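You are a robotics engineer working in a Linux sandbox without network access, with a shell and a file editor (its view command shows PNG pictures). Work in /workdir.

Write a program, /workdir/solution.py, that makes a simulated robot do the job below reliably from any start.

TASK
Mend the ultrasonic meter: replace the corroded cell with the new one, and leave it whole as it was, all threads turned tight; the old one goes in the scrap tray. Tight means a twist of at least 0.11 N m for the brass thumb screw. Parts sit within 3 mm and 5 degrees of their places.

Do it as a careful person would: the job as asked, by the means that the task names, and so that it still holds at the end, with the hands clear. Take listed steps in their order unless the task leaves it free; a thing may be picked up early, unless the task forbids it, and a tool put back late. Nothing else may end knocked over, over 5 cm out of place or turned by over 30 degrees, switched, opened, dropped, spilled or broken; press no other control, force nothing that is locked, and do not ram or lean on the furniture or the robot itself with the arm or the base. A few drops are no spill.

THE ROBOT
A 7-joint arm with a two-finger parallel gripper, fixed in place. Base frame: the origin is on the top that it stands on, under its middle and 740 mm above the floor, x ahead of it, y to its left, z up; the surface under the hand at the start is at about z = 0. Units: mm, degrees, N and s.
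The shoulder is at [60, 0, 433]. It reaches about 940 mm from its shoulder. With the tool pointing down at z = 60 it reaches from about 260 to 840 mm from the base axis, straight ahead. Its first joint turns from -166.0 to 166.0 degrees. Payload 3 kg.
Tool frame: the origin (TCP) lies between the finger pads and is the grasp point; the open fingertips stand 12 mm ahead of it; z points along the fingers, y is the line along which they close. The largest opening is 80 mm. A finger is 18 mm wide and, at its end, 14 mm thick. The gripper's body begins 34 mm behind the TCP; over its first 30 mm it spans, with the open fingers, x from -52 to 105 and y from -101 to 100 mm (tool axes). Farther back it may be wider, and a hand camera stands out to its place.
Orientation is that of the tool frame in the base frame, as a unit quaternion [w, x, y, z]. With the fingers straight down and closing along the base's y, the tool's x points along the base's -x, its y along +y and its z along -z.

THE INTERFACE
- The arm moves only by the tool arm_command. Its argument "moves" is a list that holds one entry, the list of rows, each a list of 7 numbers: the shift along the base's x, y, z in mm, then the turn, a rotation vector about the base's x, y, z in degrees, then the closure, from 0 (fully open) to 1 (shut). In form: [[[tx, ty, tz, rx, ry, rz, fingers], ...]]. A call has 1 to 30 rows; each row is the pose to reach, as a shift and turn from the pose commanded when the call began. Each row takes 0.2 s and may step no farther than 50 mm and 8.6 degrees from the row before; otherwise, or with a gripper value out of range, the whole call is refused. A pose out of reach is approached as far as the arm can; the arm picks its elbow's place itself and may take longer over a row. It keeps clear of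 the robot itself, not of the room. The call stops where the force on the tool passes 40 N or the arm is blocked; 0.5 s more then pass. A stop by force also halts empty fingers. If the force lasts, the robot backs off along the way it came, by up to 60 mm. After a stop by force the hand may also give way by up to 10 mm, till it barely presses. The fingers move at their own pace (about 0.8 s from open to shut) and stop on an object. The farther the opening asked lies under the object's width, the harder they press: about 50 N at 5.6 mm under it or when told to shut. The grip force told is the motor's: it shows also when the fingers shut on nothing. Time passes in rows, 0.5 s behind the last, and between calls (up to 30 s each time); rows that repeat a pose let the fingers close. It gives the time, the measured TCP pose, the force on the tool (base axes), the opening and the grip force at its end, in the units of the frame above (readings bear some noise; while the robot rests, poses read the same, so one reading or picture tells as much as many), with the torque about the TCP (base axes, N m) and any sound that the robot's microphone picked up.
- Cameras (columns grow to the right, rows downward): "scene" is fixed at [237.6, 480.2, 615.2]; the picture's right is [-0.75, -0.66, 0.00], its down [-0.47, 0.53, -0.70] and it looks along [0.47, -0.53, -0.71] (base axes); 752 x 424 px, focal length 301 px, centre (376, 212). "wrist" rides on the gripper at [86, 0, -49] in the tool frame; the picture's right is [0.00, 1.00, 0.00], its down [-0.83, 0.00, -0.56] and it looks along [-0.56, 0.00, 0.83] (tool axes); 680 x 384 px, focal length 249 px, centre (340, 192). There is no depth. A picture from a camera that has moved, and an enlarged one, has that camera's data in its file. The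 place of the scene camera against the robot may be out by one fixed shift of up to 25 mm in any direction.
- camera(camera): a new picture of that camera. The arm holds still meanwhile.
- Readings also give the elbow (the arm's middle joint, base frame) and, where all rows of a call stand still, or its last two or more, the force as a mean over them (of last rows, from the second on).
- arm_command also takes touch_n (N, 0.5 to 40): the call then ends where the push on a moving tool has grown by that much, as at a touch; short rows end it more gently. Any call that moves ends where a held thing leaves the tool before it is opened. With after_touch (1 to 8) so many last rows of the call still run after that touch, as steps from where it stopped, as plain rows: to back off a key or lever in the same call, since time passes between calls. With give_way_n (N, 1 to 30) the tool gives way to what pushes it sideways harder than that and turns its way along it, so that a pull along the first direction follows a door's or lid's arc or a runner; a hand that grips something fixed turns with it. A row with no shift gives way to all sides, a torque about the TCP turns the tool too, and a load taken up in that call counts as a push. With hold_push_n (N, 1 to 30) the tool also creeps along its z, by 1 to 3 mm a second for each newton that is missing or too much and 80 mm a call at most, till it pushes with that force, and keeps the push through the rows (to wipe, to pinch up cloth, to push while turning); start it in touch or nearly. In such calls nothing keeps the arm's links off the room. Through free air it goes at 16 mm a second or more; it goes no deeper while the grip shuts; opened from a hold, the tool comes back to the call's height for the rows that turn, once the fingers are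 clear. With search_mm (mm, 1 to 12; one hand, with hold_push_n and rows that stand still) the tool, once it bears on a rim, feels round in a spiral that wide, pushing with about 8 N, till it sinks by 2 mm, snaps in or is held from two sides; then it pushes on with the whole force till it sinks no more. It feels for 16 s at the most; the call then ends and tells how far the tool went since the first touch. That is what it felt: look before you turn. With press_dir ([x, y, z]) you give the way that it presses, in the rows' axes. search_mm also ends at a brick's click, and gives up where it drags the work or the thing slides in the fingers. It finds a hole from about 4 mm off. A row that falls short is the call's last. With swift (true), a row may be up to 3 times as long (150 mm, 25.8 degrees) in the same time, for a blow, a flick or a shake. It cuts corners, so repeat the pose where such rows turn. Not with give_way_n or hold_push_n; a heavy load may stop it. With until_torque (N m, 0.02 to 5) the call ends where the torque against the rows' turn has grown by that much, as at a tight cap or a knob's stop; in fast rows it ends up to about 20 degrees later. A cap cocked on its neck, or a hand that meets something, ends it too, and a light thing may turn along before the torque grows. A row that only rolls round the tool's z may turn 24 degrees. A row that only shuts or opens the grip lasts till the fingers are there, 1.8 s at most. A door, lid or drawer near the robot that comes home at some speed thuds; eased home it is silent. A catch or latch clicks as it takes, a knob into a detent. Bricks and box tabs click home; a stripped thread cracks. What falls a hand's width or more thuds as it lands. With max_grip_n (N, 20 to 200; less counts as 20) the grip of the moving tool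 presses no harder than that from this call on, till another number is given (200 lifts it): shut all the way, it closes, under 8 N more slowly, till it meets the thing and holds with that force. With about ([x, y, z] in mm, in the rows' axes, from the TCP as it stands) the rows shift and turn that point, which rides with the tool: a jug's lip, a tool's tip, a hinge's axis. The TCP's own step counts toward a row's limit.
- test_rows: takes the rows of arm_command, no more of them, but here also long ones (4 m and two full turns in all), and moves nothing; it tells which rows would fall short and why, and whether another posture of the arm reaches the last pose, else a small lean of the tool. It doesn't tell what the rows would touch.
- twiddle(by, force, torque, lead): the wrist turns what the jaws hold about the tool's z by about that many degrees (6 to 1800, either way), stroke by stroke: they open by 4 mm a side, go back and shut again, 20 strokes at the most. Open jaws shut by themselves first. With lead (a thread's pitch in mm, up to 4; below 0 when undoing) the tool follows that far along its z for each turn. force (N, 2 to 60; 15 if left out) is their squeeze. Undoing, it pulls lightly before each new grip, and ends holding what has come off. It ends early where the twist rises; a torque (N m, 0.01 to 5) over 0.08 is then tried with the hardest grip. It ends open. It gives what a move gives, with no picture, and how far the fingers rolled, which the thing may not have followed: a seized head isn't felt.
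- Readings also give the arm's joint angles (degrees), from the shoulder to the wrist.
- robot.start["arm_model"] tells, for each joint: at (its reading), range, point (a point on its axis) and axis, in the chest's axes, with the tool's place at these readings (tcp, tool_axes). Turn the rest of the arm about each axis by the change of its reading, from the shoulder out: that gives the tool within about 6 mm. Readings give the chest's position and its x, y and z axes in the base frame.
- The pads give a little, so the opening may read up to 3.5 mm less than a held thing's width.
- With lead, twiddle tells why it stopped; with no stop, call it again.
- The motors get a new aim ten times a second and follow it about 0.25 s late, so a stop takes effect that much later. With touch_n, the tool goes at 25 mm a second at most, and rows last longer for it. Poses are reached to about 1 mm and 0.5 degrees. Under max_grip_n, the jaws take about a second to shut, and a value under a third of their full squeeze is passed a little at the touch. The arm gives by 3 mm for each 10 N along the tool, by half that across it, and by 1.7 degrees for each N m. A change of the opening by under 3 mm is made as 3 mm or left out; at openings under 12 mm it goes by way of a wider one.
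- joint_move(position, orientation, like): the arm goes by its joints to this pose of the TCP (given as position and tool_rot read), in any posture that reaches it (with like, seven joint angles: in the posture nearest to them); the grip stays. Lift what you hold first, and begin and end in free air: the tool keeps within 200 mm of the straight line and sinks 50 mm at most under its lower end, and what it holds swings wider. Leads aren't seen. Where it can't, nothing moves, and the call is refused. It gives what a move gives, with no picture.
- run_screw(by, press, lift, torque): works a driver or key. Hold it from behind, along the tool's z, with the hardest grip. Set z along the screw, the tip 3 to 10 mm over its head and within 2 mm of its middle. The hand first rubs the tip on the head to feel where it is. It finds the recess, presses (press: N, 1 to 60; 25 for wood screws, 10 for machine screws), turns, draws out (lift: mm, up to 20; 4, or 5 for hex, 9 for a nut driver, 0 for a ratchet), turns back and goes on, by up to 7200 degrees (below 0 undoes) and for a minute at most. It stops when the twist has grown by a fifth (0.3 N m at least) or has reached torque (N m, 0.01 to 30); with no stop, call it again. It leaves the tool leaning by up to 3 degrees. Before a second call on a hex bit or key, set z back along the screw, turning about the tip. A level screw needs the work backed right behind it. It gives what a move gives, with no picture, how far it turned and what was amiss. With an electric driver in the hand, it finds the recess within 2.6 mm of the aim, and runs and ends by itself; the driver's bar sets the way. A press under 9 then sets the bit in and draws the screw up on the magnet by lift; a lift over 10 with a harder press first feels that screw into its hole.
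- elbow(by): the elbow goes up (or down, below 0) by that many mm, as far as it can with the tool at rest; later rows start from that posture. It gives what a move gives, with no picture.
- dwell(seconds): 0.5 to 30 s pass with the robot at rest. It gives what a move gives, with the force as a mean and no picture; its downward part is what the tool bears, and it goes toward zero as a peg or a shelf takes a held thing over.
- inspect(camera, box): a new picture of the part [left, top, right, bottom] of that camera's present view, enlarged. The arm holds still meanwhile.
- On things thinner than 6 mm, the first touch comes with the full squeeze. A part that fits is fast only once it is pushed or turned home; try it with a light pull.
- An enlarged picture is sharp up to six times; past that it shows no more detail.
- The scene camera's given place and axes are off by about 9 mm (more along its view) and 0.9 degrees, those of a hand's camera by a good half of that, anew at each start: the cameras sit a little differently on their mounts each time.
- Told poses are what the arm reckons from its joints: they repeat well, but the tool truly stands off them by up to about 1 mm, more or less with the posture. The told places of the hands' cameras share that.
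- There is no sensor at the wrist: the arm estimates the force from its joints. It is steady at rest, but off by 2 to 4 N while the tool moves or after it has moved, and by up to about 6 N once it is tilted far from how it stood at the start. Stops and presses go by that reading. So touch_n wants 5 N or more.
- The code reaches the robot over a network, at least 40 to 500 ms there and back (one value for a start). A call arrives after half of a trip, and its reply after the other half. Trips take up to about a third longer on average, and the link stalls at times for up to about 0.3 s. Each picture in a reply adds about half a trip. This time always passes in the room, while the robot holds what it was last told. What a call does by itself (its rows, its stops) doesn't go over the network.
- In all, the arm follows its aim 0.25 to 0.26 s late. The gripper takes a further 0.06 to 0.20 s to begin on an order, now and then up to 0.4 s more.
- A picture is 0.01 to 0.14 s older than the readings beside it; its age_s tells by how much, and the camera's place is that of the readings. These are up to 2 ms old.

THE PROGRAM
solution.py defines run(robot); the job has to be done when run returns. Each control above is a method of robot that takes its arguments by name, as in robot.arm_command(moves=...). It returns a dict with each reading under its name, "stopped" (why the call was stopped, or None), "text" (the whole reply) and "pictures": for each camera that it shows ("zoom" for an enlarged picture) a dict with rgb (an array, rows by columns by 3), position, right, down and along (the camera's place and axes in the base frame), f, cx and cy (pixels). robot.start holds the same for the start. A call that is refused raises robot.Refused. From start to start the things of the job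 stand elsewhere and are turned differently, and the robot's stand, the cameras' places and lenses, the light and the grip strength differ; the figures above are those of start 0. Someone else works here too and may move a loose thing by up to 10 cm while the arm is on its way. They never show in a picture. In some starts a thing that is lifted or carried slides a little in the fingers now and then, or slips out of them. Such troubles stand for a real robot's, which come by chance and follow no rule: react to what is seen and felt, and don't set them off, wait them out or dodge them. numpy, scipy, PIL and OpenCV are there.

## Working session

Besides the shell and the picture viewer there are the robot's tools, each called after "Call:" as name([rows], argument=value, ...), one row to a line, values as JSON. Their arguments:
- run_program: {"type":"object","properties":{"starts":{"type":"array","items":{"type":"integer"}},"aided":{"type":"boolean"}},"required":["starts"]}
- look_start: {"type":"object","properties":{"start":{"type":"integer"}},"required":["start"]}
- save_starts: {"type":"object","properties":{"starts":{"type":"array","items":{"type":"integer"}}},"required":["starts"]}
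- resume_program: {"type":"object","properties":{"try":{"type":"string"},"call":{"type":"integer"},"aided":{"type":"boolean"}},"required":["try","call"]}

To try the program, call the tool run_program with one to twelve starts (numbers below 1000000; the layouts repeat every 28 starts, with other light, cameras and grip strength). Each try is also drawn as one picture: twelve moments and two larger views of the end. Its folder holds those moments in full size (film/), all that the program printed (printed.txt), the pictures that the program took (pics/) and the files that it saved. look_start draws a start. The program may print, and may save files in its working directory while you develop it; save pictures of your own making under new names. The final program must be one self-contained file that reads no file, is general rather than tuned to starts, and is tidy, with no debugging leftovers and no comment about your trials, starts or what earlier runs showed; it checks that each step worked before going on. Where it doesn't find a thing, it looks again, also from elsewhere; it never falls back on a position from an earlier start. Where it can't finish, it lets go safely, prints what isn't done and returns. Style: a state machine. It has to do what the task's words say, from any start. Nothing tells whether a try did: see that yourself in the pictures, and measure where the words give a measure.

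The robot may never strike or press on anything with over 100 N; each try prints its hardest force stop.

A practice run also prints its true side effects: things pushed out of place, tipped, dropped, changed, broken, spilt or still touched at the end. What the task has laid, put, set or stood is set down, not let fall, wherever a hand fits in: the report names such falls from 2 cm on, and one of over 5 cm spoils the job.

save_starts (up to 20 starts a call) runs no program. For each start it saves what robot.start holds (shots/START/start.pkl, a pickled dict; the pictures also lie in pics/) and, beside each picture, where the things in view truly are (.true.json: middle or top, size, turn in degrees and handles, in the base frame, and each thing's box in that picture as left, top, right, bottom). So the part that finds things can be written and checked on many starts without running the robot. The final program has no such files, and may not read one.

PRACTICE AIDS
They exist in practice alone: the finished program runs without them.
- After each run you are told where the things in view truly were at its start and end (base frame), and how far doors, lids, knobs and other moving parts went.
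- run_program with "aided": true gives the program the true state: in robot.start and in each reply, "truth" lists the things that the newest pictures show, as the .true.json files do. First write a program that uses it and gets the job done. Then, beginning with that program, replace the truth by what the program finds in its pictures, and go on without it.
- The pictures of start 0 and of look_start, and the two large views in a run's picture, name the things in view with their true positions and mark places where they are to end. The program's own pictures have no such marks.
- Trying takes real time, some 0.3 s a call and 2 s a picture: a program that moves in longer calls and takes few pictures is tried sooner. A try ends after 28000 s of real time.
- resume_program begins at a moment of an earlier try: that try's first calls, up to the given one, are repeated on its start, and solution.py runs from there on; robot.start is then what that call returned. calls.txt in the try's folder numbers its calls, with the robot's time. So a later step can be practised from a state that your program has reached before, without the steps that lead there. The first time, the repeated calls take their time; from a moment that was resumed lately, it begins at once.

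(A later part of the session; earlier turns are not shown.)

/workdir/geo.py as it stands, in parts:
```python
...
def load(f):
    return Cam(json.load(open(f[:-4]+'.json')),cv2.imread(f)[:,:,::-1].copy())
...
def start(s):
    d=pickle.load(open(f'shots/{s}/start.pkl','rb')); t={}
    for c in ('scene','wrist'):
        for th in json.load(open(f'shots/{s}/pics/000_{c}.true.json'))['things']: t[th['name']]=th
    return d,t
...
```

View /workdir/pics/m1.png

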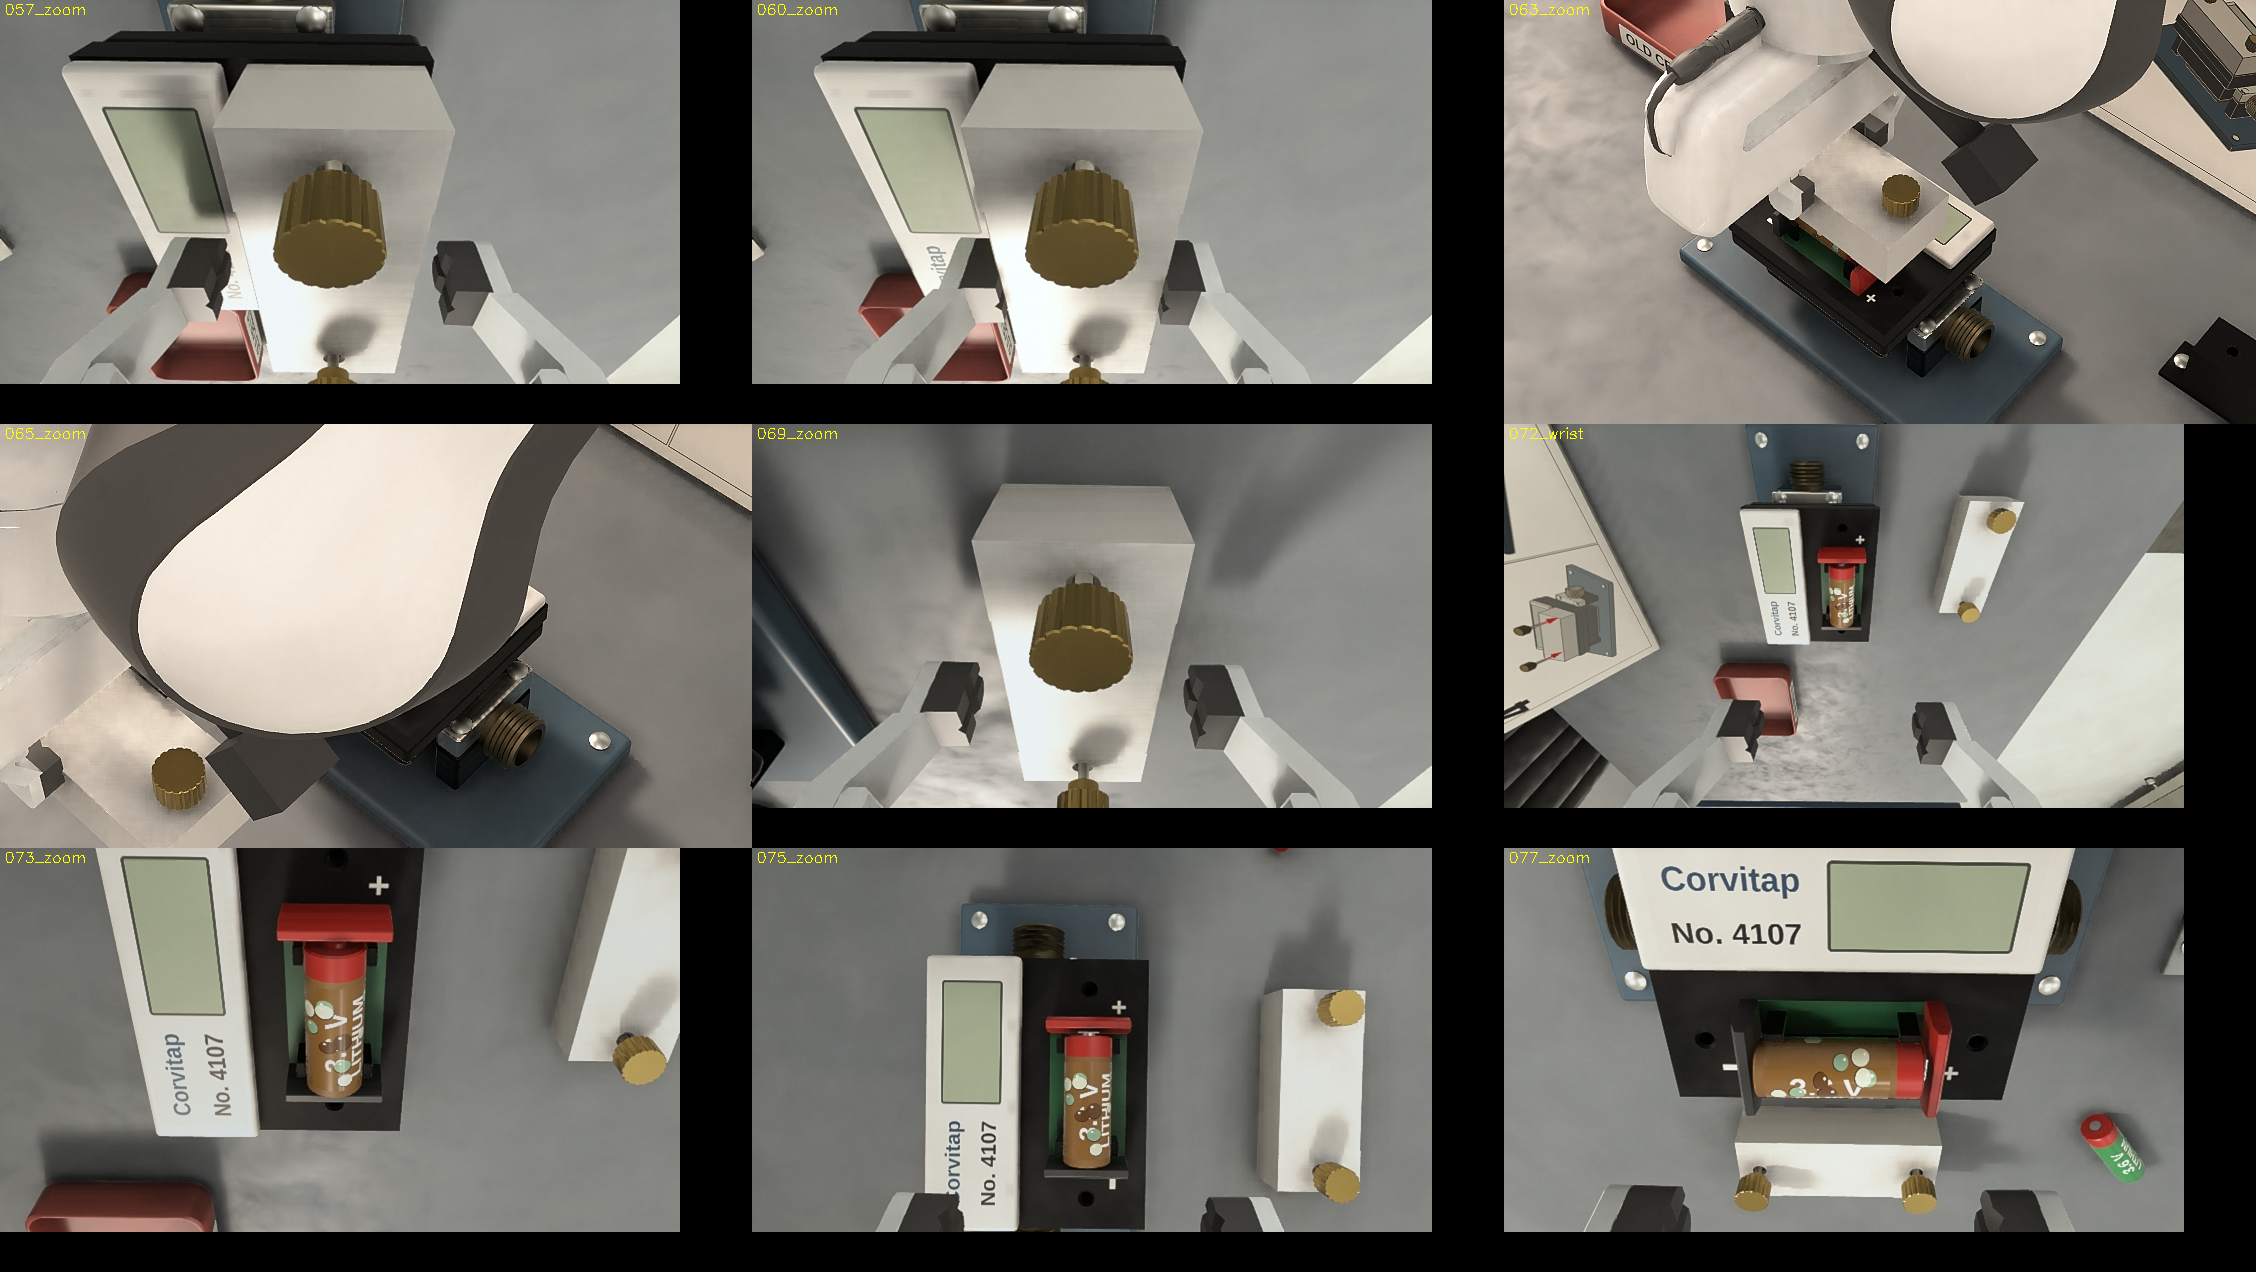

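View /workdir/pics/m2.png

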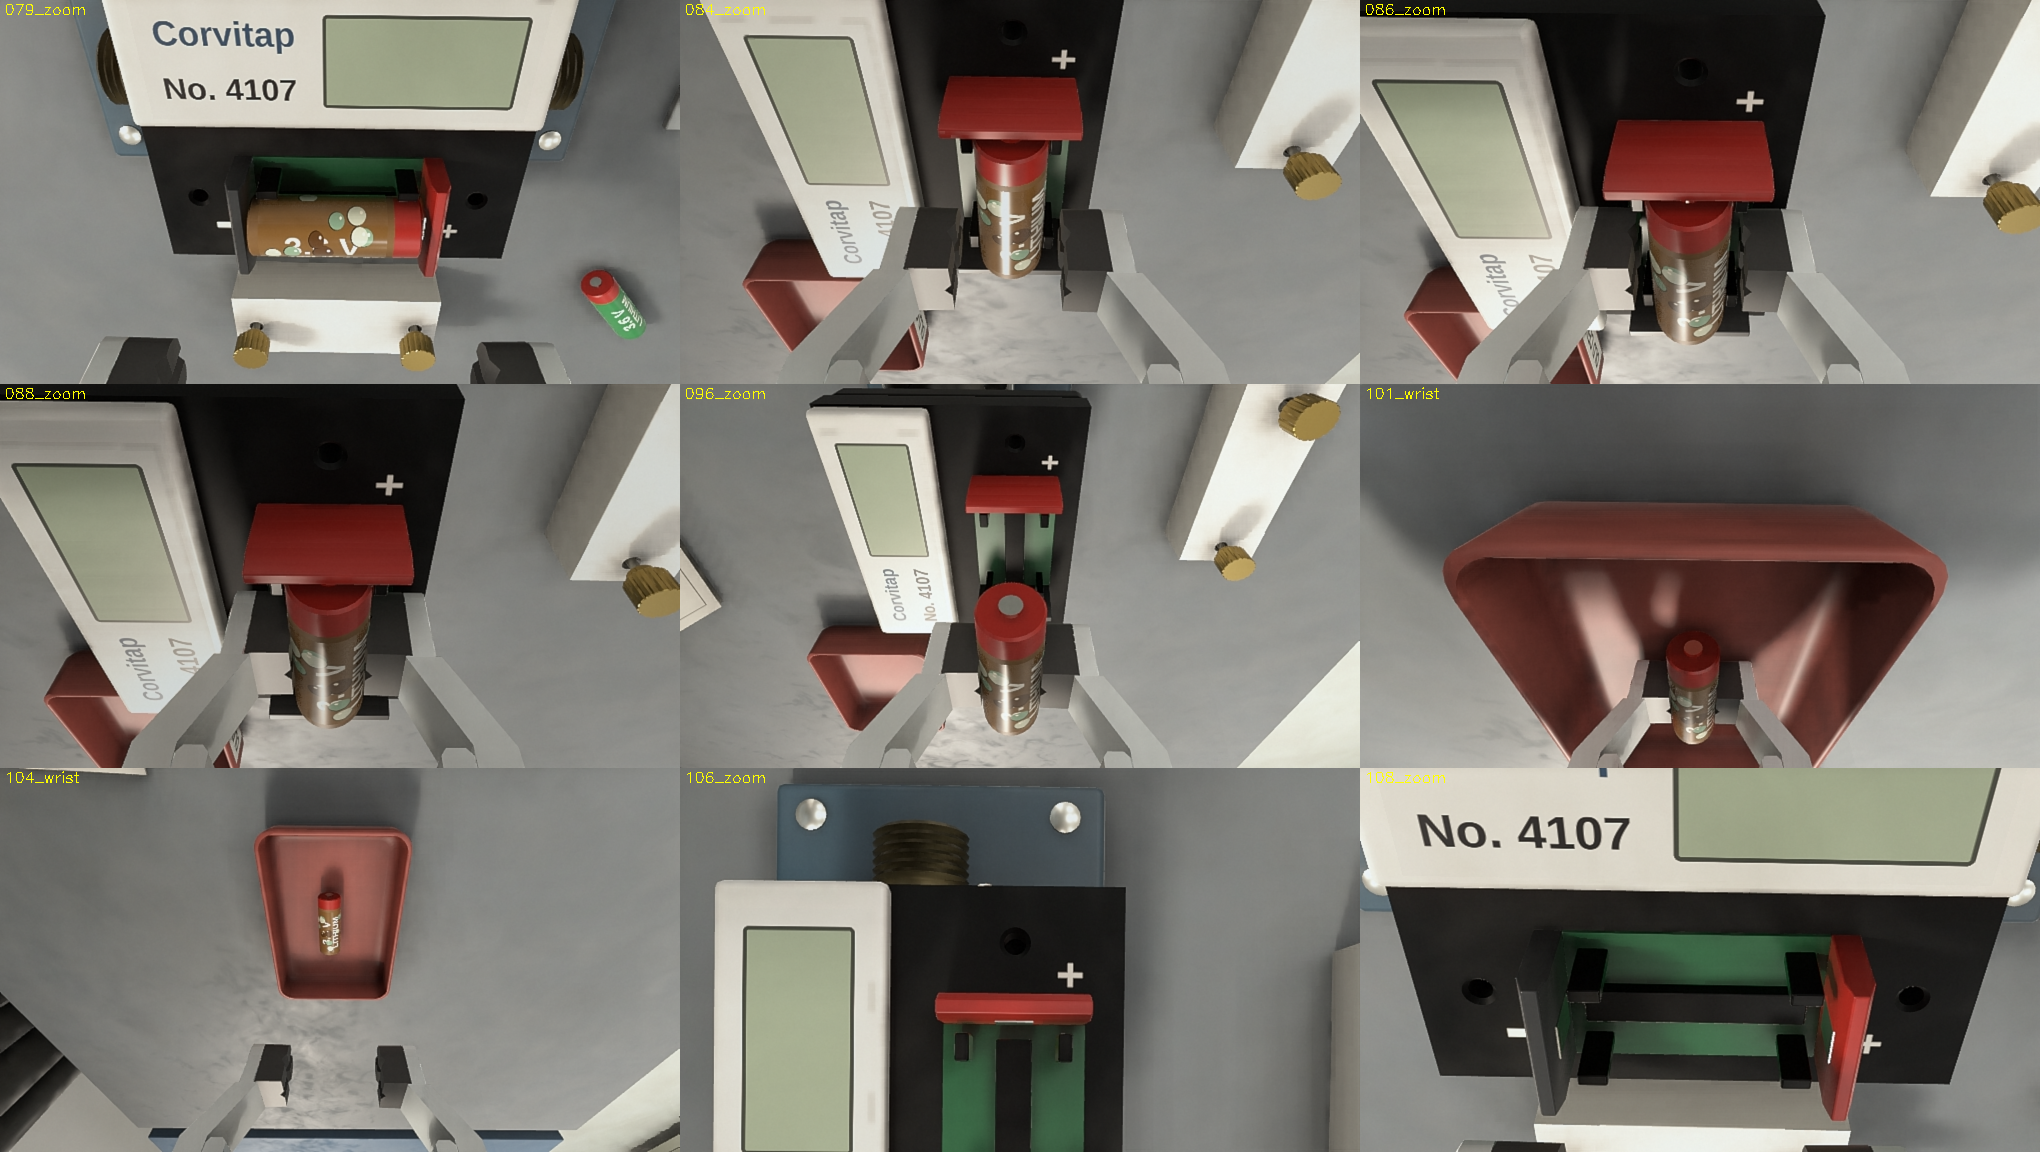

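View /workdir/pics/m3.png

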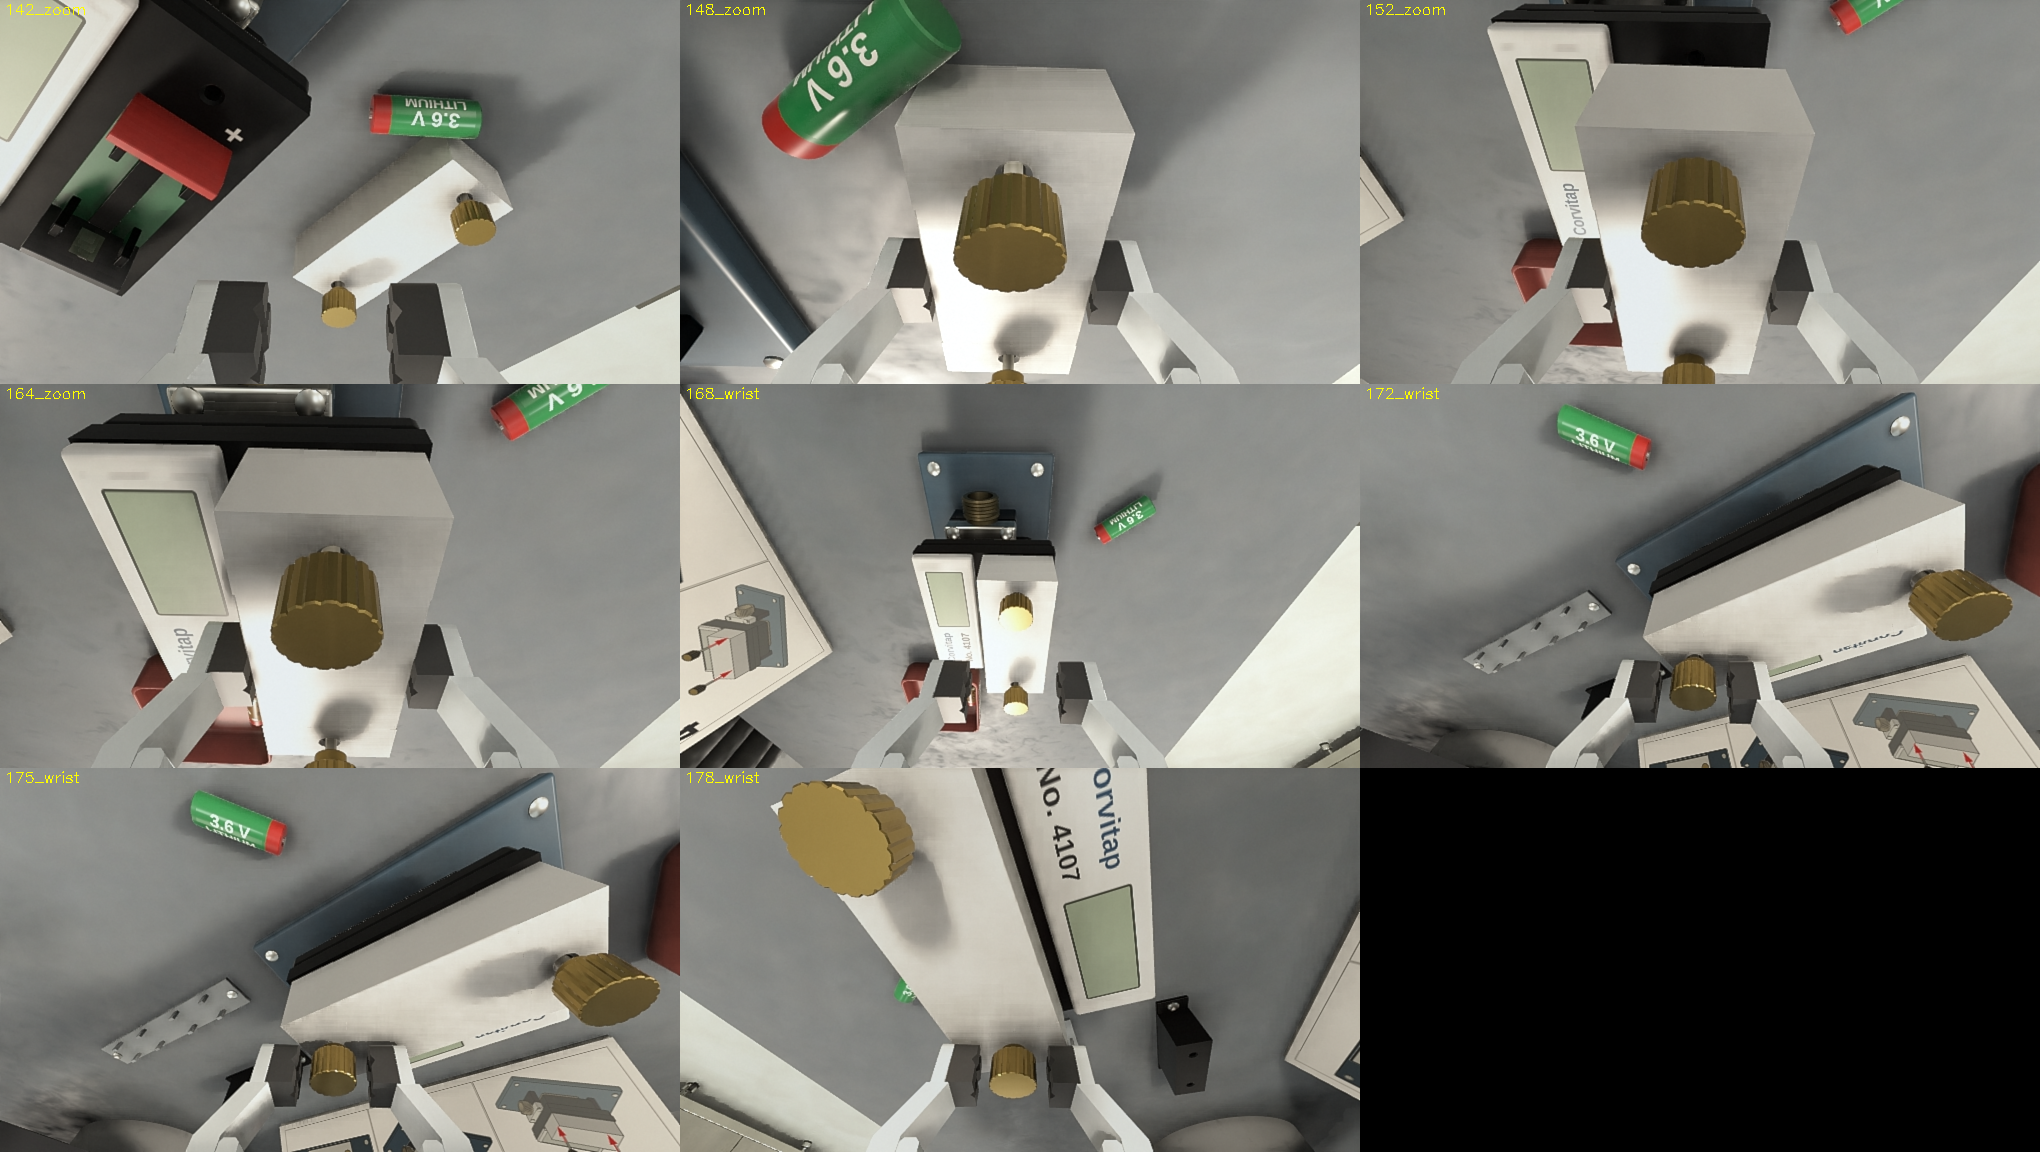

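```bash
cd /workdir && python3 - <<'E'
import pickle,cv2,numpy as np
for c in ('scene','wrist'):
    ims=[]
    for s in range(28):
        d=pickle.load(open(f'shots/{s}/start.pkl','rb')); im=cv2.resize(d['pictures'][c]['rgb'],(400,226),interpolation=cv2.INTER_AREA)[:,:,::-1].copy()
        cv2.putText(im,str(s),(4,16),0,.6,(0,255,255),2); ims.append(im)
    ims+= [0*ims[0]]*2
    cv2.imwrite(f'pics/all_{c}.png',np.vstack([np.hstack(ims[i:i+5]) for i in range(0,30,5)]))
E
```

```text
(no output)
```

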